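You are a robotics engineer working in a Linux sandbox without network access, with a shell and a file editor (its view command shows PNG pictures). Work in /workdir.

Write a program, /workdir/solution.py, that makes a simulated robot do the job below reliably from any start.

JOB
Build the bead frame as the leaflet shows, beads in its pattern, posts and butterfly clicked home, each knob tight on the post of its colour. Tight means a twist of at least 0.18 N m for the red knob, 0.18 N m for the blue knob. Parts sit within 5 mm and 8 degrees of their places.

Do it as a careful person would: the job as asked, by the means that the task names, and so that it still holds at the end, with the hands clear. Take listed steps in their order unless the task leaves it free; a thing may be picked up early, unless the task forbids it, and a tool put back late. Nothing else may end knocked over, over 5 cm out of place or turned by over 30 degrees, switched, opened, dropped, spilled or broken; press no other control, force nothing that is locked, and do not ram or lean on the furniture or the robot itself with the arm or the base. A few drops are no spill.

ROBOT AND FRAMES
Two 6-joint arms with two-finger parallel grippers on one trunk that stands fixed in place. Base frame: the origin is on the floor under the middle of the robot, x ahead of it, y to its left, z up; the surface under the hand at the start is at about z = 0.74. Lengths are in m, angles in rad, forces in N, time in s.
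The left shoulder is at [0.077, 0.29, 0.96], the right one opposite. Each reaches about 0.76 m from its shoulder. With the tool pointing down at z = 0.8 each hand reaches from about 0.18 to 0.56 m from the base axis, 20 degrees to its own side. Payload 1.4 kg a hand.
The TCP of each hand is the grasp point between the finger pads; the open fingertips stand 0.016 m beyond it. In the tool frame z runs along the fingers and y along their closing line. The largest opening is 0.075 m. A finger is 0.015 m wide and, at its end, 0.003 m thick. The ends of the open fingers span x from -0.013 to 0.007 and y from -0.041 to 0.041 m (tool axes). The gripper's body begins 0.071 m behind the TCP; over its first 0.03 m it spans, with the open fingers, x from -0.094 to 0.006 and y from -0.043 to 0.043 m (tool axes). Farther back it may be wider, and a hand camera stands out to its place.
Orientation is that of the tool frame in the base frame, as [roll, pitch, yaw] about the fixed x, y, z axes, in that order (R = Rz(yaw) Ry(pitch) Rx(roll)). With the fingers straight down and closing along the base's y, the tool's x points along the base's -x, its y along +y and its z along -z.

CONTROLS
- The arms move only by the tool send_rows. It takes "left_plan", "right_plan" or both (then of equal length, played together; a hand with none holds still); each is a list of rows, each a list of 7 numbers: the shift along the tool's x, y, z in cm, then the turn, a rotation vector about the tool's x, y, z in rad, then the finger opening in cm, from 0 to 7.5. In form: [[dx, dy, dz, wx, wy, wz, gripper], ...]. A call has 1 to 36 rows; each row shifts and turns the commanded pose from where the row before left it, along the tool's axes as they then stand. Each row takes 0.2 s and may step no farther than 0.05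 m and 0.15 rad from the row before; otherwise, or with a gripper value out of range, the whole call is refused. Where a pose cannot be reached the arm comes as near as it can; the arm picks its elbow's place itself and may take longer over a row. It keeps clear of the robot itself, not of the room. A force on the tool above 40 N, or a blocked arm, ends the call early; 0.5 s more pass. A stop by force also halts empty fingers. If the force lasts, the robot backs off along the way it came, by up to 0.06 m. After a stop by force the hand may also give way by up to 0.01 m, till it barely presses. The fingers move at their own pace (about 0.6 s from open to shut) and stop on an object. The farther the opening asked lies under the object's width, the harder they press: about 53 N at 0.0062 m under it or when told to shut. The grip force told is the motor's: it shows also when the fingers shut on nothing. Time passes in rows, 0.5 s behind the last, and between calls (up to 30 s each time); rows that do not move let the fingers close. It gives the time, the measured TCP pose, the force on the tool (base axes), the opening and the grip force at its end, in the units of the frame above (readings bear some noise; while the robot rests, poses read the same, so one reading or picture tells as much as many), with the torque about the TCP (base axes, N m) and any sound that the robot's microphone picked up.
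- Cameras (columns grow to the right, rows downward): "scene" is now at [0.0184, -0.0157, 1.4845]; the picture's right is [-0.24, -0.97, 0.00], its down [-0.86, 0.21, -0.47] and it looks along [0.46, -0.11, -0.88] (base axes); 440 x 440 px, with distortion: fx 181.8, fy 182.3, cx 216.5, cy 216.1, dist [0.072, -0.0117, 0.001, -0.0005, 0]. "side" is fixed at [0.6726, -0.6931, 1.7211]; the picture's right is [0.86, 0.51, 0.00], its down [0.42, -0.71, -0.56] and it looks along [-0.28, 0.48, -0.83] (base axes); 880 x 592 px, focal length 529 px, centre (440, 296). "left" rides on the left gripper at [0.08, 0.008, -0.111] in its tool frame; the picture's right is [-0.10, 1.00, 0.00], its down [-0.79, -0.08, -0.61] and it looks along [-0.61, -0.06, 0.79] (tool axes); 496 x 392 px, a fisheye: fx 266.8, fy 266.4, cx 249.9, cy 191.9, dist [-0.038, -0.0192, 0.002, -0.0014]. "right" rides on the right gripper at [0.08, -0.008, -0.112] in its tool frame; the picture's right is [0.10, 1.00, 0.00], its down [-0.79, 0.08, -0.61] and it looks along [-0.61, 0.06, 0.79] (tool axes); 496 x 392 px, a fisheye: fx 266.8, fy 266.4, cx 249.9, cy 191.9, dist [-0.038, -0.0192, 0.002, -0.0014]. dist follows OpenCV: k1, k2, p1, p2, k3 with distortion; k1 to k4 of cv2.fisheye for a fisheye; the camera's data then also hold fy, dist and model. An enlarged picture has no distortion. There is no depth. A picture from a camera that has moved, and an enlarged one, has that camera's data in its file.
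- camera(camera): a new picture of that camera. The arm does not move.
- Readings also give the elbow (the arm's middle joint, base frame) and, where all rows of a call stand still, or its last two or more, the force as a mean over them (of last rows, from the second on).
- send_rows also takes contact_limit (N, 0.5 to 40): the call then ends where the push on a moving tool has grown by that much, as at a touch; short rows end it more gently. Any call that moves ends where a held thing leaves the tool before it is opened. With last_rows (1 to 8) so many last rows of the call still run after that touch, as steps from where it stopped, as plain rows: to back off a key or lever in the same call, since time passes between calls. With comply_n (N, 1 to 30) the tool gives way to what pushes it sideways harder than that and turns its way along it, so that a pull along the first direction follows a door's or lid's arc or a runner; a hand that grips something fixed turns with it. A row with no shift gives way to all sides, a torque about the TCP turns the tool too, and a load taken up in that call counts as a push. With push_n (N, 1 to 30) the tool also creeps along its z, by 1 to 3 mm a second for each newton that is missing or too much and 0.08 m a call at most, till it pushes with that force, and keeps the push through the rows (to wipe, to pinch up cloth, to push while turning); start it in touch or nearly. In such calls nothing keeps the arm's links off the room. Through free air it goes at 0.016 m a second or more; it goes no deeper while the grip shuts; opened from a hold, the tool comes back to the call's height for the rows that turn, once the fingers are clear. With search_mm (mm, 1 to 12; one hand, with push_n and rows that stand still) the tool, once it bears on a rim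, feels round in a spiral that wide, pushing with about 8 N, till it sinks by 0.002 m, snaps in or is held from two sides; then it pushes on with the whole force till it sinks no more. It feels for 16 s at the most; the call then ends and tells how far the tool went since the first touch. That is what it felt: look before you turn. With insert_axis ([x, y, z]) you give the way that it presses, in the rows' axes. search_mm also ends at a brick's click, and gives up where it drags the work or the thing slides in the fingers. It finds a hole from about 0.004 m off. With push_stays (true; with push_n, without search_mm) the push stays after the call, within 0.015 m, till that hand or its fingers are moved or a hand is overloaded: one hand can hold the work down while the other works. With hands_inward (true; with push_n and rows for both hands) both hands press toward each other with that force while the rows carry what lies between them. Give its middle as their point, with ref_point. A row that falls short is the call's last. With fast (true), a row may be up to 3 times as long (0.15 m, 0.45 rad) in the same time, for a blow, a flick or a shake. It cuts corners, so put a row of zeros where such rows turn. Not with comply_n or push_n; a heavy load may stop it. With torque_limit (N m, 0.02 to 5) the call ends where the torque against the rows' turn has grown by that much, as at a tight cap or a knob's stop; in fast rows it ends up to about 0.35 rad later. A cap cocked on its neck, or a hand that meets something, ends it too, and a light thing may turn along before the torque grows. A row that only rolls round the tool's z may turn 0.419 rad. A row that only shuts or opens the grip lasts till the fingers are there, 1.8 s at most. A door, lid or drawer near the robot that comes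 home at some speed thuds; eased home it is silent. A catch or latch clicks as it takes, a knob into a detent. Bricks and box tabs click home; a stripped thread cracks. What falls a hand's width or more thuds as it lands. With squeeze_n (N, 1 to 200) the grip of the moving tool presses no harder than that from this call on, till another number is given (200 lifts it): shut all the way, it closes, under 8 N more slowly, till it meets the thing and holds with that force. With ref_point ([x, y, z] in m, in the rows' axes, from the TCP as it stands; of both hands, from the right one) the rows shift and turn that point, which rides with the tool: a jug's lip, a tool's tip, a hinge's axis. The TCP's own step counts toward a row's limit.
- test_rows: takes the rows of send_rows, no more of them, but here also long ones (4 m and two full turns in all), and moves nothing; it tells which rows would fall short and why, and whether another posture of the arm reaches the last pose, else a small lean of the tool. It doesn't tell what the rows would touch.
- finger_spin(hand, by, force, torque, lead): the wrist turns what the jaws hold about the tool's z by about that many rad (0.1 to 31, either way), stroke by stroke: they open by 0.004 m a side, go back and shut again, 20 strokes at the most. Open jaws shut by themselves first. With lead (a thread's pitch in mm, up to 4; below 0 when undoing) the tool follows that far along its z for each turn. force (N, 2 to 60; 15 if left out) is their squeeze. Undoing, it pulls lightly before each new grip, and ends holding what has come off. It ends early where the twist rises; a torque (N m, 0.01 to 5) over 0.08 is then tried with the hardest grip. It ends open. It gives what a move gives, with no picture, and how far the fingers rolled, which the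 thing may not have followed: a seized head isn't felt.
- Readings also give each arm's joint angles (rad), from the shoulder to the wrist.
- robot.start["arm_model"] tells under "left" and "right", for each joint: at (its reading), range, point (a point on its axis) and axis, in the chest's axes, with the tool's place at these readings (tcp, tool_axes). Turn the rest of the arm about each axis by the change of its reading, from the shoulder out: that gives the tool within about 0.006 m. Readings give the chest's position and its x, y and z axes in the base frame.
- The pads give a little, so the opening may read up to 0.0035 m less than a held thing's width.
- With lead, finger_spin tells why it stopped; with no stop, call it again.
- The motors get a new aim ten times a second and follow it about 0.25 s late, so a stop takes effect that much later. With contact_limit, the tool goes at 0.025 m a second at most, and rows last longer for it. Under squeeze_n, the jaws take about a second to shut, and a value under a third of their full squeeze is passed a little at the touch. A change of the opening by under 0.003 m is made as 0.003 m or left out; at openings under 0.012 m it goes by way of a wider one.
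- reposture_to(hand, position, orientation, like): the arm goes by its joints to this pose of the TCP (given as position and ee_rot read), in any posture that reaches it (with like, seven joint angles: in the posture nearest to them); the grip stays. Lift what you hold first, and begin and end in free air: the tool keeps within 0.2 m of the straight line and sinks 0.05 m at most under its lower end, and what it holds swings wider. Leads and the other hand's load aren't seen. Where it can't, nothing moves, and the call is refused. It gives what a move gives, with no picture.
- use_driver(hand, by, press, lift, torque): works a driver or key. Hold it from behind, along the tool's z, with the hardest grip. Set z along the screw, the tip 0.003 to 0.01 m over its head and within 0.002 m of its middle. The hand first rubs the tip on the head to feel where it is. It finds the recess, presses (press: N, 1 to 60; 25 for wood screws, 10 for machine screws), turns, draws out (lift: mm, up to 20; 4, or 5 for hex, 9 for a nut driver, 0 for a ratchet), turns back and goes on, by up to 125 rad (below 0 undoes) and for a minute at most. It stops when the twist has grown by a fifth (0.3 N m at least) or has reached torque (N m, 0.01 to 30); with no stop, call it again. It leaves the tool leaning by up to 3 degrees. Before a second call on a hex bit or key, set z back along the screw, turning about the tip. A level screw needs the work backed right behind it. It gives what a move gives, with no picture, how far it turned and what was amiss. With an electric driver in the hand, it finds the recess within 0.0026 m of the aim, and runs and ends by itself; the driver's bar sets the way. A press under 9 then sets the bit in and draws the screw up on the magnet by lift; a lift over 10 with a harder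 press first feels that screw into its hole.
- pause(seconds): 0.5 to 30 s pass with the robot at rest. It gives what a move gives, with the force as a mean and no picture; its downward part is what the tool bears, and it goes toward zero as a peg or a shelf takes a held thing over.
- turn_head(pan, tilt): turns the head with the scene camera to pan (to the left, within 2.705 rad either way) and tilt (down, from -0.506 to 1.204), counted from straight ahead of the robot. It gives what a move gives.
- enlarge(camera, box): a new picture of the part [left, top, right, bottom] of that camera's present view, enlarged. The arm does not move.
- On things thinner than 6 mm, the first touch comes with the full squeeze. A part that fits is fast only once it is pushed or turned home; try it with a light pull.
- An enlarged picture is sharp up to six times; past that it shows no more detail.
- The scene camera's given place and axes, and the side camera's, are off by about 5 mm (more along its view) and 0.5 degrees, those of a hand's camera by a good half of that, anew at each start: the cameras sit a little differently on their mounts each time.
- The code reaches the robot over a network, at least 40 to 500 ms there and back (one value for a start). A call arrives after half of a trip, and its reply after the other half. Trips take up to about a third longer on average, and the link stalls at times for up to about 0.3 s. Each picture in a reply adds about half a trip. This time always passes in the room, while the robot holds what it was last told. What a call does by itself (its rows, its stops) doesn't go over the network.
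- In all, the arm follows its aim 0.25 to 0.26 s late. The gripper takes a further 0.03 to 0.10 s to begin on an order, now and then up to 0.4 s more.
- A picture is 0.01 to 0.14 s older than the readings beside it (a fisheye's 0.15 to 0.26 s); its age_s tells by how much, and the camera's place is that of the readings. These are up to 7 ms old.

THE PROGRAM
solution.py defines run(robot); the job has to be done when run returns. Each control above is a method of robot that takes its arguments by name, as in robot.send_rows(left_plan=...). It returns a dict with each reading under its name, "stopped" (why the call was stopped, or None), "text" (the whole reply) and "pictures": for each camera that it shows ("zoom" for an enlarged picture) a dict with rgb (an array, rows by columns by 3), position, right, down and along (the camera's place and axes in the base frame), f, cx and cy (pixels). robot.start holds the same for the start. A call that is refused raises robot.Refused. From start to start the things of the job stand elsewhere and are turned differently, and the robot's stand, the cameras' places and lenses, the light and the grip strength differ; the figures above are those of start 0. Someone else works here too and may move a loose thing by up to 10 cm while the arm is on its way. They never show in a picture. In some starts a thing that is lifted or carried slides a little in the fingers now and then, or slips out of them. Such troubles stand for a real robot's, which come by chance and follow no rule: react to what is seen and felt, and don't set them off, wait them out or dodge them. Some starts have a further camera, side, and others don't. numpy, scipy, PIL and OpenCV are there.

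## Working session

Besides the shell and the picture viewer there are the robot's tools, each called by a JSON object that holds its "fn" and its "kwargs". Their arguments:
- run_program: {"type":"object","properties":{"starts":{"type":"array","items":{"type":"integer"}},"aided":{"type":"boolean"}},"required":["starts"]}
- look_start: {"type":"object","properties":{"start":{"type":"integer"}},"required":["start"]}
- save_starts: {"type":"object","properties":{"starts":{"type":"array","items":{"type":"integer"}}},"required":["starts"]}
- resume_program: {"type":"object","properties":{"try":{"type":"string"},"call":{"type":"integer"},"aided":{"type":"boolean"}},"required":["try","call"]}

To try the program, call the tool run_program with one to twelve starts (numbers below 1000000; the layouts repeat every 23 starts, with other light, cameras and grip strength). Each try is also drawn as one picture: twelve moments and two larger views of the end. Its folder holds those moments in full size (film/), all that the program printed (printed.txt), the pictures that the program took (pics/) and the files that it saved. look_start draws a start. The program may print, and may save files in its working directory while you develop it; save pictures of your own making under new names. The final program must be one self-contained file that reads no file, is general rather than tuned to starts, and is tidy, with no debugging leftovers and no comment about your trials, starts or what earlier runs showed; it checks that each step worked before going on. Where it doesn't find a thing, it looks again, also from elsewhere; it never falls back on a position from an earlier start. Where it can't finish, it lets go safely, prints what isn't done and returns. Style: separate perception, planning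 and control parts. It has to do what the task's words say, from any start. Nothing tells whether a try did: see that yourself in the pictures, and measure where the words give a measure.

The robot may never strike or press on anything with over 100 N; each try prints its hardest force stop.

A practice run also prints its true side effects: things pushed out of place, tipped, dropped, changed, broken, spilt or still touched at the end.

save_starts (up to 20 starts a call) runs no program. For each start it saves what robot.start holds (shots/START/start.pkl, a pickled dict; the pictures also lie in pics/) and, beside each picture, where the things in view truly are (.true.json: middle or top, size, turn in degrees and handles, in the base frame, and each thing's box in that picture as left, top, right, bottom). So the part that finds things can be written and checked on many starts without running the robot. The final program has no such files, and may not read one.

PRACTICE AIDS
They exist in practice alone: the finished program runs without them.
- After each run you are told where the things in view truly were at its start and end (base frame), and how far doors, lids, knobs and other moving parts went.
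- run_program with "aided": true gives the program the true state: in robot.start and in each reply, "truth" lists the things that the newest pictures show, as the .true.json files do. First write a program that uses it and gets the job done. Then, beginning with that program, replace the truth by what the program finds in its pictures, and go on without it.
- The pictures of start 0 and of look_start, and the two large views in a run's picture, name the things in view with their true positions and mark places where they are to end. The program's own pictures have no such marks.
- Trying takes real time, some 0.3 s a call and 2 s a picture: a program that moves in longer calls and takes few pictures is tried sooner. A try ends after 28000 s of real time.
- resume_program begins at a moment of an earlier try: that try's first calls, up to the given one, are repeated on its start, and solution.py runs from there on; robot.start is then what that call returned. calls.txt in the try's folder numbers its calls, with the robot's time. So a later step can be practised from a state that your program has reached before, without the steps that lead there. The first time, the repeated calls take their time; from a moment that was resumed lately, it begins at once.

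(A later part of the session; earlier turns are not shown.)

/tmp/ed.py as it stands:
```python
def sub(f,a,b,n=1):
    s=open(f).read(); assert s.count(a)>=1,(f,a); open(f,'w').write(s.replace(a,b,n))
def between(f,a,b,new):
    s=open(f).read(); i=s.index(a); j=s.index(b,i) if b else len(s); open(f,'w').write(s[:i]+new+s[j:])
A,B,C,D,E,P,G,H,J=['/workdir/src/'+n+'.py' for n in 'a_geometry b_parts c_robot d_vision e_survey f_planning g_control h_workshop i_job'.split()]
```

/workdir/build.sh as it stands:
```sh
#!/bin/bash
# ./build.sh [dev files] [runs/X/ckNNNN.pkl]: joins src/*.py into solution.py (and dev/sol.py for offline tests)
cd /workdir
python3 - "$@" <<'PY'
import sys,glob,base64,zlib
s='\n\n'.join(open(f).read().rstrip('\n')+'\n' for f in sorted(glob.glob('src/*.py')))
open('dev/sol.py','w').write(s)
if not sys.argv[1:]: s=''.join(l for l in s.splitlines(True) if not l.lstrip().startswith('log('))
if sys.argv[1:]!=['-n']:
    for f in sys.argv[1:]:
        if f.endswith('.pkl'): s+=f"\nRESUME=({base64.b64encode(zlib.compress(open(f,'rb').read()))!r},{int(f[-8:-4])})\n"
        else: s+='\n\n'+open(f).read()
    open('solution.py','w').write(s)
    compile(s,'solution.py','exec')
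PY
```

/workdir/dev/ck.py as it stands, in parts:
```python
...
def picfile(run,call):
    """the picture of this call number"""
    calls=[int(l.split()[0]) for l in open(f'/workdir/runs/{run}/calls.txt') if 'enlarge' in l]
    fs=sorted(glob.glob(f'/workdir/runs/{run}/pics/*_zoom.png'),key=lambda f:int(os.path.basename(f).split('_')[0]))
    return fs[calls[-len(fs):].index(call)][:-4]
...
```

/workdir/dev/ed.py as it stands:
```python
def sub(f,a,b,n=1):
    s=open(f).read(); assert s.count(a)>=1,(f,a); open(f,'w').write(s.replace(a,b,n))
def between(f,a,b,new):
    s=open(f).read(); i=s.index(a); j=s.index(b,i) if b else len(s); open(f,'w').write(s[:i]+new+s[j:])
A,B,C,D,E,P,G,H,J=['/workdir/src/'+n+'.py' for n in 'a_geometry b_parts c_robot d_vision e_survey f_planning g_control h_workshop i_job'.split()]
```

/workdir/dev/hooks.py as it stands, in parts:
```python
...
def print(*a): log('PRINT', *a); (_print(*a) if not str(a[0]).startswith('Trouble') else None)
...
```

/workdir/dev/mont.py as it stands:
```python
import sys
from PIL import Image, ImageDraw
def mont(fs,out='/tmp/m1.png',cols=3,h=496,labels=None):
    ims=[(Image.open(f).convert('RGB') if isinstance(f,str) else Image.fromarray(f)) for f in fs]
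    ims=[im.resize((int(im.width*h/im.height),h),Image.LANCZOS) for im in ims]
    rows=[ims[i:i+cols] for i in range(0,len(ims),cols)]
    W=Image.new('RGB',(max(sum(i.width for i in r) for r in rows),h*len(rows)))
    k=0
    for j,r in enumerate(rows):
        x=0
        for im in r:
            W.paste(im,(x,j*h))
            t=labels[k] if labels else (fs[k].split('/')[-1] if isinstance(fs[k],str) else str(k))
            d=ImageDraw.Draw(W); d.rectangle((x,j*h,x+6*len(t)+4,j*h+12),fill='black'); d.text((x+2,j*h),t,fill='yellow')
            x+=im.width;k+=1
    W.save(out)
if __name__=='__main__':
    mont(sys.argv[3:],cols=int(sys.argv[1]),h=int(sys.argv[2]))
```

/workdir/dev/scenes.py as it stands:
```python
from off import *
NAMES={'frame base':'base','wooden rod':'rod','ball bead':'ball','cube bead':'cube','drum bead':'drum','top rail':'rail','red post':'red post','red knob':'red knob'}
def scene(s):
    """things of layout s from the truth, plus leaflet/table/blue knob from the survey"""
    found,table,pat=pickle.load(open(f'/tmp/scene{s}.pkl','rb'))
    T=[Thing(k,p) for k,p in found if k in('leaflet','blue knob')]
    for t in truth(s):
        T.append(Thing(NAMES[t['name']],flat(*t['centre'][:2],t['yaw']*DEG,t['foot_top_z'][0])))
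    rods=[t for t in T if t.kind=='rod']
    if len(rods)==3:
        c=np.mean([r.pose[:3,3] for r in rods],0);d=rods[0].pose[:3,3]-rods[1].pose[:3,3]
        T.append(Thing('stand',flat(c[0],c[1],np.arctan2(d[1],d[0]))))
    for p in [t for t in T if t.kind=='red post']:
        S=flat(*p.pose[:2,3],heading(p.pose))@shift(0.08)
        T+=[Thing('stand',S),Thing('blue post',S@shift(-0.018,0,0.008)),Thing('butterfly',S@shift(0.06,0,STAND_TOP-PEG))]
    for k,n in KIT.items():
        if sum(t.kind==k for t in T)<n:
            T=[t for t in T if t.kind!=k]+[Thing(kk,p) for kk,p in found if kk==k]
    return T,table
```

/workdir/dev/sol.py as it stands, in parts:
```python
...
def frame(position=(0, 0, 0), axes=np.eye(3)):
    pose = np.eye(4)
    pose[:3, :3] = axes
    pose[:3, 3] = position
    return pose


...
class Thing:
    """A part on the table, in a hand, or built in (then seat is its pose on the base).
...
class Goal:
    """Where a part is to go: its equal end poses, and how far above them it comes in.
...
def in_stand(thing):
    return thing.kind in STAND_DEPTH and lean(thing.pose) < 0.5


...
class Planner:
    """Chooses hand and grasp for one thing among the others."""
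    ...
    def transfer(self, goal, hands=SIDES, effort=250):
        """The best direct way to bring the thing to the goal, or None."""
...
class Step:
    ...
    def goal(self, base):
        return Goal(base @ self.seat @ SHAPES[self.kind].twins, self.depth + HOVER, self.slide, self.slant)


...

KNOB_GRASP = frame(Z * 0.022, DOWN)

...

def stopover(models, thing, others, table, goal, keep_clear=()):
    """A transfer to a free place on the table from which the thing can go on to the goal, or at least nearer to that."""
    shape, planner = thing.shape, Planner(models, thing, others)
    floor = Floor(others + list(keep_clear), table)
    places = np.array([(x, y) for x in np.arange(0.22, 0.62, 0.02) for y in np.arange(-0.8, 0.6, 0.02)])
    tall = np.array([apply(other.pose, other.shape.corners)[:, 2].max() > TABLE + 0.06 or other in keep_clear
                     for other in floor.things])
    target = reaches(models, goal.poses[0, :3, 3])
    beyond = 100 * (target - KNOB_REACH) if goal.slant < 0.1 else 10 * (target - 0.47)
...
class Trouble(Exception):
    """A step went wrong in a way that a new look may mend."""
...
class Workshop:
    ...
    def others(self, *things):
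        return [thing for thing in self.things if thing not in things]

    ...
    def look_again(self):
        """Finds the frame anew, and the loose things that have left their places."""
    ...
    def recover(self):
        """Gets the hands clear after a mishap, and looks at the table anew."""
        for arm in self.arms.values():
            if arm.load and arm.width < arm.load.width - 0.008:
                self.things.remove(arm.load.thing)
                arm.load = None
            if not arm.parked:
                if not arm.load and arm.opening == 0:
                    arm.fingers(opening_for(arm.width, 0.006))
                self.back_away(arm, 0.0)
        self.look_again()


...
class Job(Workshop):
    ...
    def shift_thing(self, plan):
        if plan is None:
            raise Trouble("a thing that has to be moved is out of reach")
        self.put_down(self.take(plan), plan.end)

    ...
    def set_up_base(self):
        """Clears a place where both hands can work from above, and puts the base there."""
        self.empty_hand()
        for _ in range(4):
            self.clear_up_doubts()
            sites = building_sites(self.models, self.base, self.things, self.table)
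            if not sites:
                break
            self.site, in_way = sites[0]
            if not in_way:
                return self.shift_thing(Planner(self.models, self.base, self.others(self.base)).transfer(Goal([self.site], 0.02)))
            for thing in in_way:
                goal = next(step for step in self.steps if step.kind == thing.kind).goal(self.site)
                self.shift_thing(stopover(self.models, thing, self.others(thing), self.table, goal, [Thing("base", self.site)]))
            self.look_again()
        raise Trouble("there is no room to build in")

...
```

```bash
cd /workdir/dev && cat > e61.py <<'EOF'
from ed import *
between(J,"            self.site, in_way = sites[0]\n","            self.look_again()\n        raise Trouble(\"there is no room",'''            (self.site, in_way), moved = sites[0], False
            for thing in self.others(self.base):
                step = next((step for step in self.steps[::-1] if step.kind == thing.kind), None)
                if step and not in_stand(thing):
                    built = frame_before(step, self.steps, self.site)
                    if thing in in_way or hemmed_in(self.models, thing, self.others(thing, self.base), built):
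                        self.shift_thing(stopover(self.models, thing, self.others(thing), self.table, step.goal(self.site), built))
                        moved = True
            if not moved:
                return self.shift_thing(Planner(self.models, self.base, self.others(self.base)).transfer(Goal([self.site], 0.02)))
''')
sub(P,'''KNOB_GRASP = frame(''','''def frame_before(step, steps, site):
    """The parts that stand on the site when the step's turn comes."""
    return [Thing("base", site)] + [Thing(done.kind, site @ done.seat) for done in steps[:steps.index(step)]]


KNOB_GRASP = frame(''')
sub(P,'''def stopover(''','''def hemmed_in(models, thing, others, built):
    """Whether the built parts will make it much harder to take the thing from where it lies."""
    if np.linalg.norm(thing.centre - built[0].centre) > 0.3:
        return False
    now, later = (Planner(models, thing, others + more).transfer(Goal([thing.pose], 0.0)) for more in ([], built))
    return bool(now) and (not later or later.cost > now.cost + 3)


def stopover(''')
EOF
python e61.py; cd ..; ./build.sh -n; cat dev/mock.py; cat /tmp/mock1.txt | tail -n +12
```

```text
"""kinematic mock of the whole job: mock.py [-e SEED] [-j JITTER] [-v] layouts"""
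from scenes import *
import sol,argparse,traceback,builtins
ap=argparse.ArgumentParser();ap.add_argument('-e',type=int,default=0);ap.add_argument('-j',type=float,default=0);ap.add_argument('-v',action='store_true')
ap.add_argument('-r',action='store_true');ap.add_argument('-d',default='');ap.add_argument('-4',dest='j4',type=float);ap.add_argument('L',nargs='*',type=int);A=ap.parse_args()
PAT=[['ball','cube','drum'],['drum','ball','cube'],['cube','drum','ball']]
START=pickle.load(open('/workdir/shots/0/start.pkl','rb'));OUT=[];sol.log=lambda *a:None;sol.mm=lambda d:'';sol.traceback=traceback
class R:
    start=START
    class Refused(Exception): pass
def say(*a):
    s=' '.join(map(str,a));OUT.append('!'+s.replace('Trouble: ',''))
sol.print=say
def send(s,commands,**o):
    s.command=s.reading=commands[-1];s.width=s.opening if s.opening else getattr(s,'next_width',0)
    if s.load: s.load.thing.pose=s.pose@s.load.pose
    return {'stopped':None,s.hand+'_moment':[0,0,1]}
Arm.send=send
def seen(w,name,solids,pose,others):
    if name=='scene': return 99
    c=w.cameras;cam=c.pose(name);P=apply(pose,np.vstack([s.bounds for s in solids]));ray=unit(unit(P-cam[:3,3]).mean(0))
    half=np.clip(np.arccos((unit(P-cam[:3,3])@ray).min())*.8+.014/np.linalg.norm(P.mean(0)-cam[:3,3]),42/267,196/267)
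    x=unit(np.cross(cam[:3,1],ray));ax=np.c_[x,np.cross(ray,x),ray]
    v=View(np.zeros((496,496,3)),248/np.tan(half),(248,248),frame(cam[:3,3],ax),c.blinds(name));o=outline(v,[(pose,s) for s in solids],others+v.blinds)[0]
    return int((unit(o-cam[:3,3])@cam[:3,2]>np.cos(60*DEG)).sum()/1.5) if len(o) else 0
def measure(w,name,solids,pose,others,*a,**k):
    n=seen(w,name,solids,pose,others)
    k=next((k for k,s in SHAPES.items() if solids[0] is s.solids[0]),'?')
    if n<10 and sys._getframe(2).f_code.co_name!='aim_at_rod': OUT.append(f'(blind {k} {sys._getframe(2).f_code.co_name})')
    return pose if n>=10 else None
Workshop.measure=measure;Workshop.refine=lambda w,name,solids,pose,*a,**k:pose
Workshop.hangs=lambda *a:False;R.pause=lambda **k:None;Workshop.head_views=lambda w,t:[1];Workshop.calibrate=lambda w,n:None
Workshop.look_again=lambda w:[w.park(a) for a in w.arms.values()]
def desc(p):
    t0=p.thing.pose@p.grasp;return f"{p.thing.kind.split()[-1][:4]}:{p.hand[0].upper()}{np.degrees(np.arccos(-t0[2,2])):.0f}"
_take=Workshop.take
def take(w,p): w.arms[p.hand].next_width=p.width-.0015;OUT.append(desc(p));return _take(w,p)
Workshop.take=take
_put=Workshop.put_down
def put(w,a,p): OUT.append(f'~({p[0,3]:.2f},{p[1,3]:.2f})');return _put(w,a,p)
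Workshop.put_down=put
_dn=Workshop.draw_nearer
def dn(w,t):
    for a in w.arms.values(): a.next_width=a.next_width if a.load else 0
    OUT.append(f'DRAG {t.kind} r{reaches(w.models,t.centre).min():.3f}');return _dn(w,t)
Workshop.draw_nearer=dn
def bear(w,aim,height,force=5): aim.arm.glide(aim.tool(max(height,aim.step.short)))
Job.bear_down=bear;Job.click_home=Workshop.make_sure=lambda *a:True;Job.reclaim=lambda *a:None
def screw(w,arm,step):
    for _ in range(2): w.grip_knob(arm,step.part);T=stroke(arm.model,step.part,arm.pose,-1);arm.glide(*T[::2])
    if len(T)<40: OUT.append(f'!short stroke {len(T)}')
    arm.fingers(.05);w.back_away(arm,.03);step.part.seat=step.seat;w.set_base(w.base.pose)
Job.screw_tight=screw
_go=Workshop.go
def go(w,arm,j):
    t=time.time();_go(w,arm,j)
    if time.time()-t>5: OUT.append(f'(slow path {time.time()-t:.0f})')
Workshop.go=go
def drop(w,kind,rng):
    """lays a loose part of this kind down somewhere near its way"""
    t=w.loose(kind)[0];fl=Floor(w.others(t),w.table)
    for _ in range(500):
        u=rng.uniform();p=flat(*(u*t.centre[:2]+(1-u)*w.base.pose[:2,3]+rng.normal(size=2)*.04),rng.uniform(0,7))@t.shape.rests[rng.integers(len(t.shape.rests)>1,len(t.shape.rests))]
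        r,e=fl.room(t.shape,p[None])
        if r.min()>.006 and e[0]>0: t.pose=p;OUT.append(f'DROP {kind} {t.centre[:2].round(2)}');return
def mock(s):
    OUT.clear();rng=np.random.default_rng([s,A.e]);w=Job(R);t0=time.time()
    for h,a in w.arms.items():
        e=ArmModel.EXPECTED.copy()
        if A.e: e[:6]=np.clip(rng.normal(size=6),-2,2)*np.array([.3,.3,.4,2.6,1.5,1.8])*DEG
        if A.r: e=next((v[h] for k,v in list(pickle.load(open('/tmp/errs.pkl','rb')).items())[::-1] if k%23==s),e)
        if A.j4 is not None: e[3]=A.j4*DEG
        a.model.set_errors(e);a.reading=a.command=a.model.reading(PARKED.copy())
    def survey():
        w.things,w.table=scene(s);w.pattern=PAT;w.base=w.loose('base')[0]
        if A.j:
            d=frame(np.r_[rng.normal(size=2)*A.j*(0.5,1),0])
            for t in w.things: t.pose=d@t.pose
            w.table=w.table+d[:2,3]
    w.survey=survey
    if A.d:
        _b=w.build;todo=A.d.split(',')
        def build(step):
            k=next((k for k in todo if step.kind.endswith(k)),None)
            if k and len(w.loose(step.kind))==1: todo.remove(k);drop(w,step.kind,rng)
            try: _b(step)
            except Trouble: raise
        w.build=build
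    ok='OK'
    try: w.do()
    except Trouble: ok='FAILED at '+(w.steps[w.done].kind if w.steps else '')
    if A.v: print(' '.join(OUT))
    odd=[o for o in OUT if o[0] in '!(D'];odd=[f'{o} x{odd.count(o)}' if odd.count(o)>1 else o for o in dict.fromkeys(odd)]
    print(s,ok,[round(m.shift[0]*1000) for m in w.models.values()],f"site({w.base.pose[0,3]:.2f},{w.base.pose[1,3]:.2f},{heading(w.base.pose)/DEG:.0f})",'moves',sum(o[0]=='~' for o in OUT),odd,f'{time.time()-t0:.0f}s',flush=True)
    return w
if __name__=='__main__':
    for s in A.L or range(23): mock(s)
11 OK [-12, -2] site(0.34,0.02,-90) moves 7 ['DRAG drum r0.700', 'DRAG red knob r0.724'] 73s
12 OK [20, -11] site(0.34,-0.02,90) moves 5 [] 56s
13 OK [-4, -5] site(0.34,0.01,-90) moves 6 ['(slow path 11)'] 95s
```

```bash
cd /workdir/dev && pkill -f mock.py; export PYTHONPATH=.:$PYTHONPATH; (python mock.py -r 14 15 16 17 18 > /tmp/mock2.txt 2>&1 &) ; python mock.py -r -v 7 19 20 21 22 2>&1 | cut -c1-700; cat /tmp/mock2.txt
```

```text
rail:R0 ~(0.40,-0.64) knob:R10 ~(0.46,-0.38) base:R0 ~(0.34,-0.34) rod:R20 (blind rod check_load) rod:R35 rod:R50 ball:R5 cube:R5 drum:R5 drum:L50 ball:R0 cube:L0 ~(0.28,-0.04) cube:R5 cube:L45 ~(0.28,-0.04) cube:R0 drum:L10 ~(0.28,-0.04) drum:R0 ball:R15 post:R25 post:R20 rail:R5 knob:R0 knob:R0 butt:R10
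7 OK [3, 8] site(0.34,-0.34,-105) moves 6 ['(blind rod check_load)'] 81s
ball:L0 ~(0.38,0.42) cube:R0 ~(0.36,-0.46) drum:L0 ~(0.40,0.30) rail:R0 ~(0.46,-0.26) knob:L0 ~(0.32,0.26) base:R20 ~(0.33,-0.01) rod:L15 rod:L15 rod:L15 ball:L10 cube:R10 drum:L15 drum:L10 ball:L15 cube:L25 cube:L45 drum:L10 ball:L15 post:R20 post:R15 rail:R20 knob:L0 knob:R20 ~(0.40,-0.32) knob:R0 butt:R20
19 OK [3, 3] site(0.33,-0.01,-90) moves 7 [] 92s
ball:R0 ~(0.34,-0.50) cube:L0 ~(0.38,0.38) cube:L0 ~(0.32,0.50) rail:R10 ~(0.44,-0.44) base:R15 ~(0.33,0.01) rod:L20 rod:L20 rod:L25 ball:L10 cube:L10 drum:L20 drum:L10 ball:L10 cube:L15 cube:L5 drum:L10 ball:R10 post:R40 post:R40 rail:R20 knob:R0 ~(0.44,-0.04) knob:L0 knob:R0 butt:R30
20 OK [13, 6] site(0.33,0.01,-90) moves 6 [] 84s
ball:L0 ~(0.44,0.34) cube:R0 ~(0.42,-0.22) drum:R0 ~(0.46,-0.38) drum:L0 ~(0.46,0.08) knob:R0 ~(0.34,-0.22) base:R0 ~(0.34,0.02) rod:L20 rod:L20 rod:L25 ball:L15 cube:L10 drum:L10 drum:R10 ball:L10 cube:R25 cube:L40 drum:L10 ball:L5 post:R30 post:R30 (blind base sight) rail:R20 knob:R0 knob:R0 ~(0.46,-0.04) knob:L0 butt:R25
21 OK [3, 3] site(0.34,0.02,90) moves 7 ['(blind base sight)'] 105s
ball:L0 ~(0.40,0.34) cube:R0 ~(0.40,-0.36) drum:R20 ~(0.38,-0.44) base:R0 ~(0.33,0.05) rod:L20 rod:L20 rod:L25 ball:L5 cube:L10 drum:R10 drum:L5 ball:L10 cube:R10 cube:L5 drum:L35 ball:L10 post:R30 post:R35 rail:R20 knob:R0 ~(0.44,0.00) knob:L0 knob:R0 butt:R35 ~(0.36,-0.46) butt:R20
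22 OK [3, 3] site(0.33,0.05,-90) moves 6 [] 89s
14 OK [3, 3] site(0.34,0.05,-90) moves 9 [] 76s
15 OK [-9, -13] site(0.33,0.04,90) moves 7 ['(blind rod find_again)', 'DRAG blue knob r0.719 x2', '(blind base sight)'] 123s
16 OK [3, 3] site(0.33,0.04,-90) moves 6 ['(blind rod find_again) x2', '(blind blue post find_again)'] 92s
17 OK [8, -4] site(0.33,-0.04,-90) moves 5 [] 74s
```

```bash
cd /workdir && for r in runs/03[5689]_* runs/04[013]_*; do s=$(grep -h "slipped\|left the tool\|thud" $r/log.txt | sed -E 's/.*(\[[0-9]+) .*PRINT Trouble: /\1 /; s/\[([0-9]+) [0-9]+s\]   call send_rows/\1/' | grep -v "^.*call " | grep -o "^\[[0-9]* the [a-z ]* has slipped" | tr '\n' ';'); echo "$(basename $r) $s"; done | awk 'NF>1'; ls -d runs/03[5689]_* runs/04[013]_* | wc -l
```

```text
038_start84 [200 the base has slipped;
043_start144 [1039 the red post has slipped;
40
```

```bash
cd /workdir && for r in runs/03[5689]_* runs/04[013]_*; do grep -H "slipped\|left the tool\|leaves\|thud\|has left" $r/log.txt | sed -E 's#runs/##; s#/log.txt##' | cut -c1-250; done | head -50
```

```text
036_start32:[645 827s]   call send_rows left {} F [-2.5, -0.6, 0.8] w 0.0 stopped in row 14 (left hand): the held thing left the tool; the commanded pose is now the measured one
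038_start84:[200 340s]   call send_rows right {} F [-0.3, 0.0, -0.5] w 0.0 stopped in row 5 (right hand): the held thing left the tool; the commanded pose is now the measured one
038_start84:[200 340s] PRINT Trouble: the base has slipped out of the right hand.
038_start84:[760 1062s]   call send_rows right {} F [-2.0, -2.4, 0.8] w 0.0526 heard: thud
043_start144:[1039 1176s]   call send_rows right {} F [0.1, 1.1, 1.7] w 0.0 stopped in row 6 (right hand): the held thing left the tool; the commanded pose is now the measured one
043_start144:[1039 1176s] PRINT Trouble: the red post has slipped out of the right hand.
043_start144:[1240 1358s]   call send_rows right {} F [-1.1, 1.9, 0.2] w 0.0292 heard: thud
043_start144:[1419 1512s]   call send_rows left {} F [-1.0, 0.1, 1.9] w 0.0292 heard: thud
```

```bash
cd /workdir && grep -l "left the tool" runs/*/log.txt | tr '\n' ' '; echo; for f in $(grep -l "left the tool" runs/*/log.txt); do echo "== $f"; grep -B4 "left the tool" $f | grep -v "  fit\|refine" | cut -c1-170 | head -8; done; ls runs | wc -l; sed -n 1,12p runs/043_start144/calls.txt | cut -c1-200
```

```text
runs/030_start0/log.txt runs/031_start0/log.txt runs/036_start32/log.txt runs/038_start84/log.txt runs/042_start153/log.txt runs/043_start144/log.txt 
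== runs/030_start0/log.txt
[829 1190s]   stroke 1.77 False 0.09
[836 1210s]   stroke 1.02 False 0.49
[843 1226s]   call send_rows left {'torque_limit': 0.22} F [1.0, -0.3, 0.0] w 0.0 stopped in row 17 (left hand): the held thing left the tool; the commanded pose is now t
== runs/031_start0/log.txt
[731 908s]     truth top rail [0.248, -0.428, 0.776] yaw -82.0 tilt 0
[731 908s] hover right rail
[732 910s]     truth top rail [0.258, -0.429, 0.754] yaw -78.0 tilt 0
[732 910s]   call send_rows right {} F [-1.2, 0.2, -1.7] w 0.0 stopped in row 5 (right hand): the held thing left the tool; the commanded pose is now the measured one
== runs/036_start32/log.txt
[643 820s] RESULT cube (0.3 -0.5 -0.4 | 0.0 0.0 0.0)
[643 820s] CHECKPOINT built 9
[643 820s] BUILD 9 cube
[643 820s] empty_hand
[645 827s]   call send_rows left {} F [-2.5, -0.6, 0.8] w 0.0 stopped in row 14 (left hand): the held thing left the tool; the commanded pose is now the measured one
== runs/038_start84/log.txt
[199 337s] put_down right 
[200 340s]   call send_rows right {} F [-0.3, 0.0, -0.5] w 0.0 stopped in row 5 (right hand): the held thing left the tool; the commanded pose is now the measured one
== runs/042_start153/log.txt
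[960 1232s] hover right rail
[961 1235s]   call send_rows right {} F [-0.2, -0.4, -0.1] w 0.0 stopped in row 10 (right hand): the held thing left the tool; the commanded pose is now the measured one
== runs/043_start144/log.txt
[1038 1173s] hover right red post
[1039 1176s]   call send_rows right {} F [0.1, 1.1, 1.7] w 0.0 stopped in row 6 (right hand): the held thing left the tool; the commanded pose is now the measured one
110
1 3.9 s send_rows
2 10.1 s send_rows
3 11.3 s turn_head
4 11.3 s camera
5 11.4 s enlarge
6 11.6 s enlarge
7 14.3 s enlarge
8 14.4 s enlarge
9 16.4 s turn_head
10 16.5 s camera
11 16.6 s enlarge
12 16.7 s enlarge
```

```bash
cd /workdir && grep -n "BUILD 12" -A900 runs/043_start144/log.txt | grep -v "  fit\|refine\|miss (\|  bear\|unmoved" | cut -c1-200 | head -90
```

```text
555:[1021 1160s] BUILD 12 red post
556-[1021 1160s] empty_hand
557-[1021 1160s]   plan right red post [ 0.65  -0.337  0.842] slant 35 cost 1.2 to [0.329 0.182 0.762]
558-[1021 1160s] take right
565-[1038 1173s] hover right red post
566-[1039 1176s]   call send_rows right {} F [0.1, 1.1, 1.7] w 0.0 stopped in row 6 (right hand): the held thing left the tool; the commanded pose is now the measured one
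567-[1039 1176s] PRINT Trouble: the red post has slipped out of the right hand.
568-[1039 1176s] recover
569-[1041 1177s] look_again
571-[1050 1182s]   gone [] new [('red post', [0.564, -0.253, 0.753], 90, np.float64(0.95))] missing [] base [0.3288 0.0477] -90.0
572:[1050 1182s] BUILD 12 red post
573-[1050 1182s] empty_hand
574-[1050 1182s]   plan right red post [ 0.564 -0.253  0.753] slant 5 cost 2.7 to [ 0.4   -0.185  0.753]
575-[1050 1182s] take right
580-[1064 1202s] put_down right 
585-[1078 1215s]   plan right red post [ 0.401 -0.279  0.754] slant 25 cost 3.5 to [0.329 0.183 0.762]
586-[1078 1215s] take right
591-[1093 1226s] hover right red post
595-[1099 1234s]   head view (-1.5 -1.7 -0.9 | 0.0 0.0 -0.0) 0.62 22.6
604-[1111 1245s] LEARNED [ 2.4877  0.1151 -2.3305]
608-[1119 1249s]   head view (-2.4 -1.1 -1.2 | 0.0 0.0 -0.0) 0.26 30.8
617-[1131 1260s] LEARNED [ 2.9389  0.1862 -2.6384]
621-[1139 1263s]   head view (4.6 -1.4 2.5 | 0.0 -0.0 -0.0) 0.24 49.0
632-[1156 1293s]   call send_rows right {'push_n': 8, 'search_mm': 4} F [-1.7, 1.5, 8.3] w 0.0252 the right tool went since the first touch: [0.0045, -0.0011, -0.0005]
634-[1157 1295s] LEARNED [ 5.8619  0.2922 -4.8668]
638-[1166 1298s]   head view (-1.1 -3.1 -0.4 | -0.0 0.0 -0.0) 0.34 29.6
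650-[1183 1309s] LEARNED [ 8.      0.891  -7.2519]
654-[1191 1312s]   head view (-1.4 -0.0 -1.9 | -0.1 -0.1 0.3) 0.87 45.0
655-[1193 1315s] PRINT Trouble: the red post does not go in.
656-[1193 1315s] recover
657-[1194 1316s] look_again
659-[1203 1321s]   gone [] new [] missing [] base [0.3173 0.047 ] -85.4
660:[1203 1321s] BUILD 12 red post
663-[1205 1321s] empty_hand
666-[1207 1321s] put_down right 
671-[1219 1336s]   plan right red post [ 0.4   -0.2    0.755] slant 20 cost 4.5 to [ 0.38 -0.18  0.74]
672-[1219 1336s] take right
677-[1233 1348s] put_down right 
680-[1240 1358s]   call send_rows right {} F [-1.1, 1.9, 0.2] w 0.0292 heard: thud
685-[1246 1368s] PRINT Trouble: the red post has not stayed where it was put.
686-[1246 1368s] recover
687-[1247 1369s] look_again
689-[1256 1374s]   gone [('red post', [0.38, -0.18, 0.834])] new [('red post', [0.464, -0.08, 0.753], 90, np.float64(1.0))] missing [] base [0.3171 0.0471] -85.4
690:[1256 1374s] BUILD 12 red post
691-[1256 1374s] empty_hand
692-[1256 1374s] draw_nearer red post
695-[1261 1385s]   rake red post [ 0.463 -0.082  0.754] 44 [0.0619 0.0807 0.028 ] [-0.0487 -0.0635 -0.    ]
699-[1276 1396s]   plan left red post [ 0.427 -0.13   0.752] slant 40 cost 5.3 to [0.306 0.182 0.762]
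700-[1276 1396s] take left
705-[1292 1417s] hover left red post
710-[1299 1424s]   head view (-0.6 -0.2 -2.1 | 0.0 0.0 -0.1) 0.98 244.0
719-[1310 1435s] LEARNED [ 0.0787 -4.5202 -5.3662]
723-[1318 1439s]   head view (1.4 8.7 0.7 | 0.1 0.0 -0.2) 0.25 248.0
724-[1320 1442s] PRINT Trouble: the frame is not where it was seen.
725-[1320 1442s] recover
726-[1321 1443s] look_again
728-[1330 1447s]   gone [] new [] missing [] base [0.3306 0.0498] -90.8
729:[1330 1447s] BUILD 12 red post
732-[1333 1447s] hover left red post
737-[1340 1455s]   head view (0.2 -0.3 -1.3 | -0.0 0.0 0.0) 0.96 242.2
753-[1361 1467s] LEARNED [0.3783 5.6918 6.8888]
758-[1370 1471s]   head view (-0.6 0.6 -1.3 | 0.0 0.1 -0.1) 0.99 244.0
770-[1387 1485s] LEARNED [-0.7898  7.789   8.    ]
775-[1394 1489s]   head view (4.6 -12.2 1.5 | 0.0 0.0 0.0) 0.09 194.0
776-[1396 1494s] PRINT Trouble: the frame is not where it was seen.
777-[1396 1494s] recover
778-[1397 1495s] look_again
781-[1406 1498s]   gone [] new [] missing [] base [0.2723 0.0881] -70.8
782:[1406 1498s] BUILD 12 red post
785-[1409 1498s] empty_hand
788-[1411 1498s] put_down left 
791-[1419 1512s]   call send_rows left {} F [-1.0, 0.1, 1.9] w 0.0292 heard: thud
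796-[1426 1522s] PRINT Trouble: the red post has not stayed where it was put.
797-[1426 1522s] PRINT Giving up: the same step has failed again and again.
798-[1426 1522s] empty_hand
799-[1427 1529s] PRINT Not built in: red post, blue post, rail, red knob, blue knob, butterfly.
800-[1427 1529s] real 1830 cpu 339
```

```bash
cd /workdir && sed -n 586,606p runs/043_start144/log.txt | cut -c1-150; grep -n "^\[11\(0[4-9]\|1[01]\)\]" runs/043_start144/trace.txt | cut -c1-200; cd dev; PYTHONPATH=.:$PYTHONPATH python mont.py 3 400 $(ls ../runs/043_start144/[fr]109[4-9]*.jpg ../runs/043_start144/[fr]110[0-4]*.jpg | head -6)
```

```text
[1078 1215s] take right
[1082 1219s]   fit red post 1 (-0.7 1.3 1.3 | -0.0 -0.0 -0.1) sup 1.00 mer 1.00 n 126
[1083 1219s]   refine red post 1 (-0.1 -1.3 0.5 | 0.1 0.0 0.0) sup 1.00 mer 1.00 n 93 z 0.7548
[1086 1220s]   fit red post 1 (0.4 1.4 1.4 | -0.1 0.0 0.0) sup 0.99 mer 0.99 n 131
[1087 1220s]   refine red post 1 (-0.1 -1.4 0.5 | 0.1 -0.0 -0.0) sup 1.00 mer 1.00 n 94 z 0.7551
[1093 1226s] hover right red post
[1096 1234s]   fit red post 1 (1.6 0.1 -0.8 | 0.2 0.4 0.0) sup 1.00 mer 1.00 n 120
[1097 1234s]   refine red post 1 (1.3 0.0 1.7 | 0.1 -0.4 -0.0) sup 1.00 mer 1.00 n 182 z 0.8141
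[1098 1234s]   fit base 1 (2.7 0.7 -0.6 | 0.3 -0.0 0.0) sup 1.00 mer 1.00 n 35
[1099 1234s]   head view (-1.5 -1.7 -0.9 | 0.0 0.0 -0.0) 0.62 22.6
[1103 1236s]   fit base 1 (1.5 0.2 -1.5 | 0.1 -0.0 -0.0) sup 1.00 mer 1.00 n 35
[1103 1236s]   miss (-1.5 1.0 37.3 | 0.6 0.2 0.4)
[1106 1237s]   fit base 1 (0.1 0.3 -1.7 | -0.0 -0.0 -0.1) sup 0.97 mer 0.97 n 35
[1106 1237s]   miss (-0.5 0.8 30.5 | 0.1 0.1 0.4)
[1109 1239s]   fit base 1 (0.0 0.5 -1.4 | 0.0 -0.0 -0.1) sup 0.97 mer 0.97 n 35
[1109 1239s]   miss (-0.4 0.3 29.2 | 0.2 0.1 0.5)
[1110 1243s]   bear (4.2 0.7 19.3 | 0.0 0.0 0.0)
[1111 1245s]   bear (4.8 0.9 19.2 | 0.0 0.0 0.0)
[1111 1245s] LEARNED [ 2.4877  0.1151 -2.3305]
[1116 1249s]   fit red post 1 (-8.4 -0.7 -3.1 | -0.4 3.5 -0.0) sup 0.99 mer 0.97 n 119
[1117 1249s]   refine red post 1 (1.9 -0.2 2.6 | -0.0 -0.6 0.0) sup 1.00 mer 1.00 n 185 z 0.7946
521:[1104] right at [0.3163 0.1914 0.9385] read-cmd (0.5 0.7 3.9 | 0.2 0.7 -0.0) trim (-0.6 0.4 -5.9 | -0.2 -0.6 -0.0) F [-1.1, -10.0, -1.0] M [0.01, 0.12, 0.03] w 0.0252  
522:[1107] right at [0.3167 0.1913 0.9376] read-cmd (0.5 0.7 4.3 | 0.3 0.7 0.1) trim (-0.5 -0.3 -4.7 | -0.2 -0.6 -0.0) F [-0.8, -10.6, -0.8] M [0.02, 0.06, 0.02] w 0.0252  
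523:[1110] right at [0.3178 0.1919 0.9274] read-cmd (1.6 1.3 -5.9 | 0.4 -0.7 -0.3) trim (-0.5 -0.5 -4.4 | -0.3 -0.7 -0.1) F [-1.1, 1.4, 6.7] M [-0.17, 0.39, 0.05] w 0.0252 PUSH 
524:[1111] right at [0.3181 0.1919 0.9272] read-cmd (1.9 1.2 -0.2 | 0.5 -0.8 -0.3) trim (-0.5 -0.5 0.0 | -0.3 -0.7 -0.1) F [-1.1, 1.4, 6.4] M [-0.11, 0.43, 0.04] w 0.0252 PUSH 
```

View /tmp/m1.png

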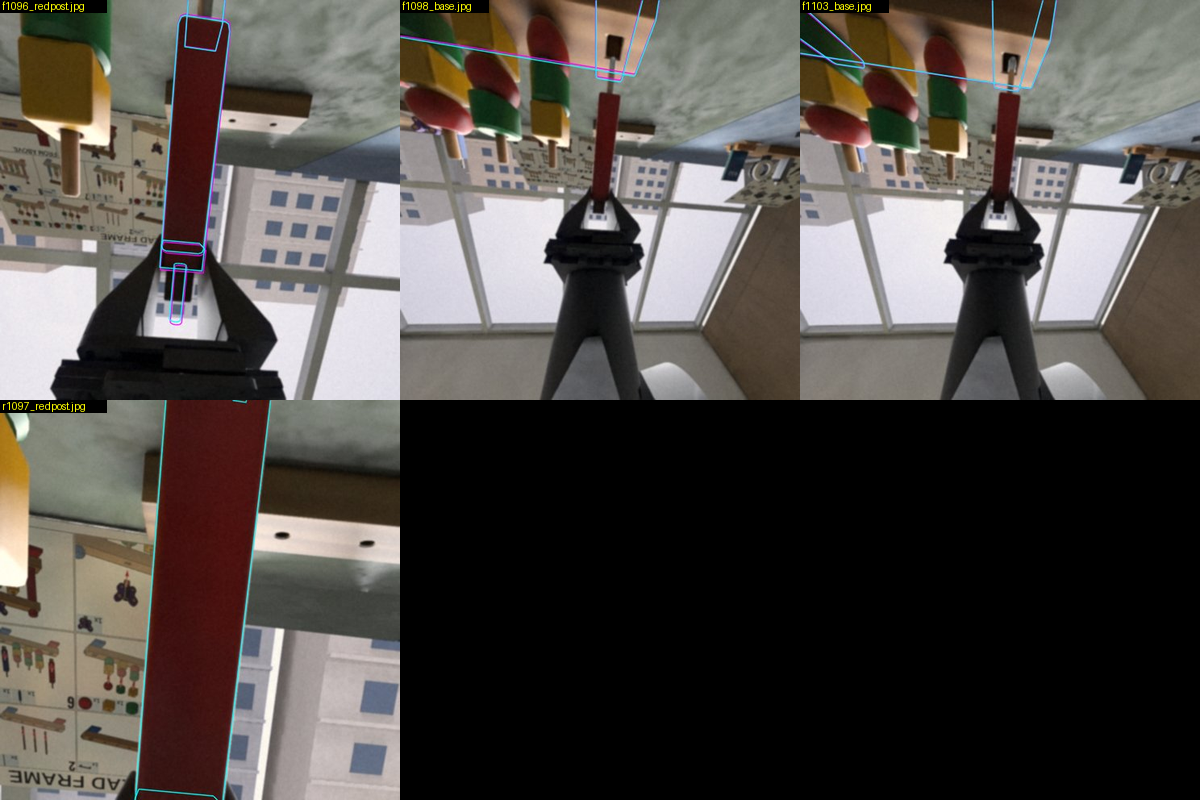

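```bash
cd /workdir; sed -n '/^def outline/,/^def colour_match/p' src/d_vision.py
```

```text
def outline(view, bodies, others):
    """Visible points on the outlines of the coloured bodies: places, pixels, outward normals, colours, and sheens.

    Lacquer mirrors the room where it is seen aslant. Such a sheen is likely at the far rim of a top, and may lie at any
    rim that has the colour a little farther in.
    """
    found, polygons = [], [view.silhouette(*body) for body in bodies]
    for pose, solid in bodies:
        corners = view.corners(pose, solid)
        if solid.colour is None or len(corners) < 3:
            continue
        depth, pixels = view.local(corners)[:, 2], view.pixels(corners)
        ring = cv2.convexHull(pixels.astype(np.float32), returnPoints=False)[:, 0]
        a, b = ring, np.roll(ring, -1)
        sides = pixels[b] - pixels[a]
        ends = np.cumsum(np.linalg.norm(sides, axis=1))
        places = np.linspace(0, ends[-1], int(np.clip(ends[-1] / 5, 40, 4000)), endpoint=False) + 0.5
        i = np.minimum(np.searchsorted(ends, places), len(ring) - 1)
        t = 1 - (ends[i] - places) / np.linalg.norm(sides[i], axis=1)
        t = (t * depth[a[i]] / (t * depth[a[i]] + (1 - t) * depth[b[i]]))[:, None]
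        points = corners[a[i]] * (1 - t) + corners[b[i]] * t
        shown = np.flatnonzero(sample(view.valid, view.pixels(points)) > 0.99)
        i, points = (column[shown[::len(shown) // 200 + 1]] for column in (i, points))
        nearer = points + unit(view.eye - points) * 0.002 * (solid.colour == "dark")
        clear = ~hidden(view.eye, nearer, [body for body in bodies if body[1].colour != solid.colour], 0.0003)
        clear &= ~hidden(view.eye, points, others, 0.001)
        clear &= ~hidden(view.eye, view.eye + 4 * (points - view.eye), [body for body in others if body[1].colour == solid.colour], 0.001)
        for (_, other), polygon in zip(bodies, polygons):
            if other is not solid and other.colour == solid.colour:
                clear &= ~within(polygon, view.pixels(points))
        normals = unit(np.c_[sides[i, 1], -sides[i, 0]])
        upward = ((view.pixels(points + 0.001 * Z) - view.pixels(points)) * normals).sum(1) > 0
        sheens = np.zeros(len(points), bool)
        if solid.colour in LACQUERS:
            inner = sample(view.rgb, view.pixels(points) - normals * 0.004 * view.focal / depth.mean())
            sheens = upward & (points[:, 2] > corners[:, 2].max() - 0.007) | (tint(inner, solid.colour) > 0.5)
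        found.append((points[clear], normals[clear], np.full(clear.sum(), solid.colour), sheens[clear]))
    if not found:
        return np.zeros((0, 3)), np.zeros((0, 2)), np.zeros((0, 2)), np.zeros(0, str), np.zeros(0, bool)
    points, *rest = (np.concatenate(column) for column in zip(*found))
    return points, view.pixels(points), *rest


def nearest_edges(view, pixels, normals, colours, sheens, reach):
    """How far along each normal the colour ends at an edge (nan where there is none), and what each finding is worth.

    Under a sheen any edge will do. A finding is worth little where glare or gloom may hide the true edge.
    """
    span = int(2 * reach) + 1
    steps = np.arange(-span - 3, span + 4.0)
    strips = sample(view.rgb, pixels[:, None] + normals[:, None] * steps[:, None])
    light = strips.mean(2)
    inside = np.clip(2 - 2.7 * light / (light.max(1, keepdims=True) + 1), 0, 1)
    for colour in set(colours) - {"dark"}:
        inside[colours == colour] = tint(strips[colours == colour], colour)
    contrast = np.linalg.norm(strips[:, 2:] - strips[:, :-2], axis=2)[:, 1:-1]
    merit = np.minimum(contrast[:, 1:-1], 40) * np.clip(inside[:, :-6] - inside[:, 6:], SHEEN * sheens[:, None], 1)
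    steps, row = steps[3:-3], np.arange(len(pixels))
    j = np.argmax(merit * np.exp(-(steps / (2 * reach)) ** 2), 1)
    good = merit[row, j] > 4
    for _ in range(2):
        j = np.clip(j + np.argmax(contrast[row[:, None], j[:, None] + np.arange(3)], 1) - 1, 0, len(steps) - 1)
    before, peak, after = contrast[row[:, None], j[:, None] + np.arange(3)].T
    offsets = steps[j] + np.clip(0.5 * (before - after) / np.minimum(before - 2 * peak + after, -1e-3), -1, 1)
    within = light[:, span - 2:span + 2]
    blank = (within.max(1) < GLOOM) | (within.min(1) > GLARE)
    light = light[row[:, None], j[:, None] + np.array([0, 3, 5, 6])]
    glare = light[:, 1:].max(1) > np.maximum(GLARE, 1.15 * light[:, 0])
    return np.where(good, offsets, np.nan), np.where(np.where(good, glare, blank) & (colours != "dark"), 0.2, 1.0)


class Fit:
    """A fitted pose. support is the share of the visible outline that lies on edges.

    firmness is the same share with each point counted by its say in the pose, so that the end of a rod weighs as much
    as a side. loose is the nudge that moves the points without an edge by a pixel, and the others least.
    """

    def __init__(self, pose, seen, support=0.0, firmness=0.0, information=np.zeros((6, 6)), loose=np.zeros(6)):
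        self.pose, self.seen, self.support, self.information, self.loose = pose, seen, support, information, loose
        self.merit = (support + firmness) / 2


def fit_outline(views, solids, pose, doubt, others=(), reach=6.0, start=None):
    """Refines the pose of solids that is known to within doubt (see spread), from their edges in the views.

    Further unknowns for each view let the whole outline swell or shrink a little, as blur and shading make it, and shift
    within the view's play.
    """
    prior, pose = pose, pose if start is None else start
    amount = np.r_[np.linalg.lstsq(doubt, difference(pose, prior), rcond=None)[0], np.zeros(3 * len(views))]
    corners = apply(pose, np.vstack([solid.bounds for solid in solids]))
    blockers = [view.near(list(others) + view.blinds, corners, 3 * reach) for view in views]
    for reach in [reach * 0.6 ** i for i in range(12) if reach * 0.6 ** i > 1.6] + [1.5, 1.2]:
        rows = [np.zeros((0, len(amount) + 4))]
        for k, view in enumerate(views):
            points, pixels, normals, colours, sheens = outline(view, [(pose, solid) for solid in solids], blockers[k])
            if len(points) >= 6:
                scale = view.focal / view.local(points)[:, 2].mean()
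                own = np.c_[np.full(len(points), np.hypot(0.25, 0.00022 * scale)), normals * view.play * scale]
                own = np.kron(np.eye(len(views))[k], own)
                offsets, worth = nearest_edges(view, pixels + normals * (own @ amount[6:, None]), normals, colours, sheens, reach)
                slopes = np.einsum("ni,nij->nj", normals, view.slopes(points, pose[:3, 3]))
                share = min(1, 20 / max(worth @ np.isfinite(offsets), 1))
                rows.append(np.c_[slopes, own, np.tile((scale, share), (len(points), 1)), worth, offsets])
        rows = np.vstack(rows)
        slopes, (scales, shares, worth, offsets) = rows[:, :-4], rows[:, -4:].T
        if np.isfinite(offsets).sum() < 6:
            return Fit(pose, worth.sum())
        offsets, effects = np.nan_to_num(offsets, nan=1e6), np.c_[slopes[:, :6] @ doubt, slopes[:, 6:]]
        trust, step = shares * worth ** 2 / ((0.25 * reach) ** 2 + (0.0001 * scales) ** 2), np.zeros(len(amount))
        for i in range(6):
            errors = offsets - effects @ step
            weights = trust / (1 + (errors / (reach * max(0.5, 2 - i / 2) + 0.0001 * scales)) ** 2) ** 2
            normal = effects.T @ (effects * weights[:, None]) + np.eye(len(amount))
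            step = np.linalg.solve(normal, effects.T @ (weights * offsets) - amount)
        amount = amount + step
        pose = nudged(prior, doubt @ amount[:6])
    whole = slopes.T @ (slopes * weights[:, None])
    information = whole[:6, :6] - whole[:6, 6:] @ np.linalg.solve(whole[6:, 6:] + np.eye(3 * len(views)), whole[6:, :6])
    on_edge, swollen = np.abs(errors) < 1.0 + 0.0004 * scales, 0.17 * max(0, np.abs(amount[6::3]).max() - 2.2)
    normal = effects.T @ (effects * trust[:, None]) + np.eye(len(amount))
    say = trust * (effects * np.linalg.solve(normal, effects.T).T).sum(1)
    loose = eigh(effects.T @ (effects * (trust * ~on_edge)[:, None]), normal)[1][:, -1]
    return Fit(pose, worth.sum(), worth @ on_edge / worth.sum() - swollen, say @ on_edge / say.sum() - swollen, information,
               doubt @ loose[:6] / max(np.abs(effects @ loose).max(), 1e-6))


def paint(size, polygon, value, image=None):
    image = np.zeros(tuple(size[::-1]), np.float32) if image is None else image
    return cv2.fillConvexPoly(image, np.round(np.clip(polygon, -9000, 9000) * 8).astype(np.int32), value, cv2.LINE_8, 3)


def rough_match(view, solids, pose, doubt, others=()):
    """The pose, shifted within its doubt to where the colours in the picture suit it best."""
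    corners = apply(pose, np.vstack([solid.corners for solid in solids]))
    slopes = view.slopes(corners.mean(0)[None], pose[:3, 3])[0] @ doubt
    scale, cover = 160 / view.size.max(), slopes @ slopes.T
    size = np.ceil(view.size * scale).astype(int)
    pad = int(np.clip(3.5 * np.sqrt(cover.trace()) * scale, 3, 70))
    known = cv2.resize(view.valid, tuple(size), interpolation=cv2.INTER_AREA)
    for body in view.blinds:
        paint(size, view.silhouette(*body) * scale, 0, known)
    masks = {}
    for solid in solids:
        if solid.colour in TINTS:
            masks[solid.colour] = paint(size, view.silhouette(pose, solid) * scale, 1, masks.get(solid.colour))
    whole = np.max(list(masks.values()), axis=0)
    merit = 0
    for colour, mask in masks.items():
        evidence = cv2.resize(view.tint(colour), tuple(size), interpolation=cv2.INTER_AREA) - 0.4
        for other in others:
            if other[1].colour == colour:
                paint(size, view.silhouette(*other) * scale, 0, evidence)
        rim = cv2.dilate(mask, np.ones((7, 7))) * (1 - whole)
        merit = merit + cv2.matchTemplate(np.pad(evidence * known, pad), mask - rim, cv2.TM_CCORR)
    moves = np.stack(np.meshgrid(*[np.arange(-pad, pad + 1)] * 2), -1) / scale
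    oddness = np.einsum("abi,ij,abj->ab", moves, np.linalg.inv(cover + np.eye(2)), moves)
    best = np.unravel_index(np.argmax(merit / max(whole.sum(), 1) - 0.004 * oddness), merit.shape)
    return nudged(pose, doubt @ slopes.T @ np.linalg.solve(cover + np.eye(2), moves[best]))


def locate(views, solids, pose, doubt, others=(), turns=(0,)):
    """The best fit within the doubt.

    It starts from the pose's rough match or the pose itself, also turned about its z, and then from places along the
    way that the edges found so far leave open.
    """
    reach, best = max(6, views[0].reach(pose)), None
    for start, angle in itertools.product((rough_match(views[0], solids, pose, doubt, others), pose), turns):
        fit = fit_outline(views, solids, pose @ turn(Z * angle), doubt, others, reach, start @ turn(Z * angle))
        if best is None or fit.merit > best.merit:
            best, prior = fit, pose @ turn(Z * angle)
        if best.merit > 0.88:
            return best
    for start in [nudged(best.pose, best.loose * 2 * reach * k) for k in (1, -1, 2, -2, 3, -3) if best.support > 0.4]:
        if best.merit < 0.88 and np.linalg.norm(np.linalg.solve(doubt, difference(start, prior))) < 4:
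            fit = fit_outline(views, solids, prior, doubt, others, reach, start)
            best = fit if fit.merit > best.merit + 0.03 else best
    return best


def colour_match(view, thing, others=()):
```

```bash
cd /workdir/dev; cat > t56.py <<'EOF'
from ck import *
run='043_start144'
ims=[]
for c in (1055,1056,1082,1086):
    try: ims.append(np.array(Image.open(picfile(run,c)+'.png').convert('RGB')))
    except Exception as e: print(c,e)
t=np.array(Image.open(f'/workdir/runs/{run}/t1050_top.jpg')); ims.append(t[200:500,750:1050])
t=np.array(Image.open(f'/workdir/runs/{run}/t1256_top.jpg')); ims.append(t[300:600,600:900])
mont(ims,cols=3,h=400)
EOF
PYTHONPATH=.:$PYTHONPATH python t56.py
```

```text
1055 1055 is not in list
```

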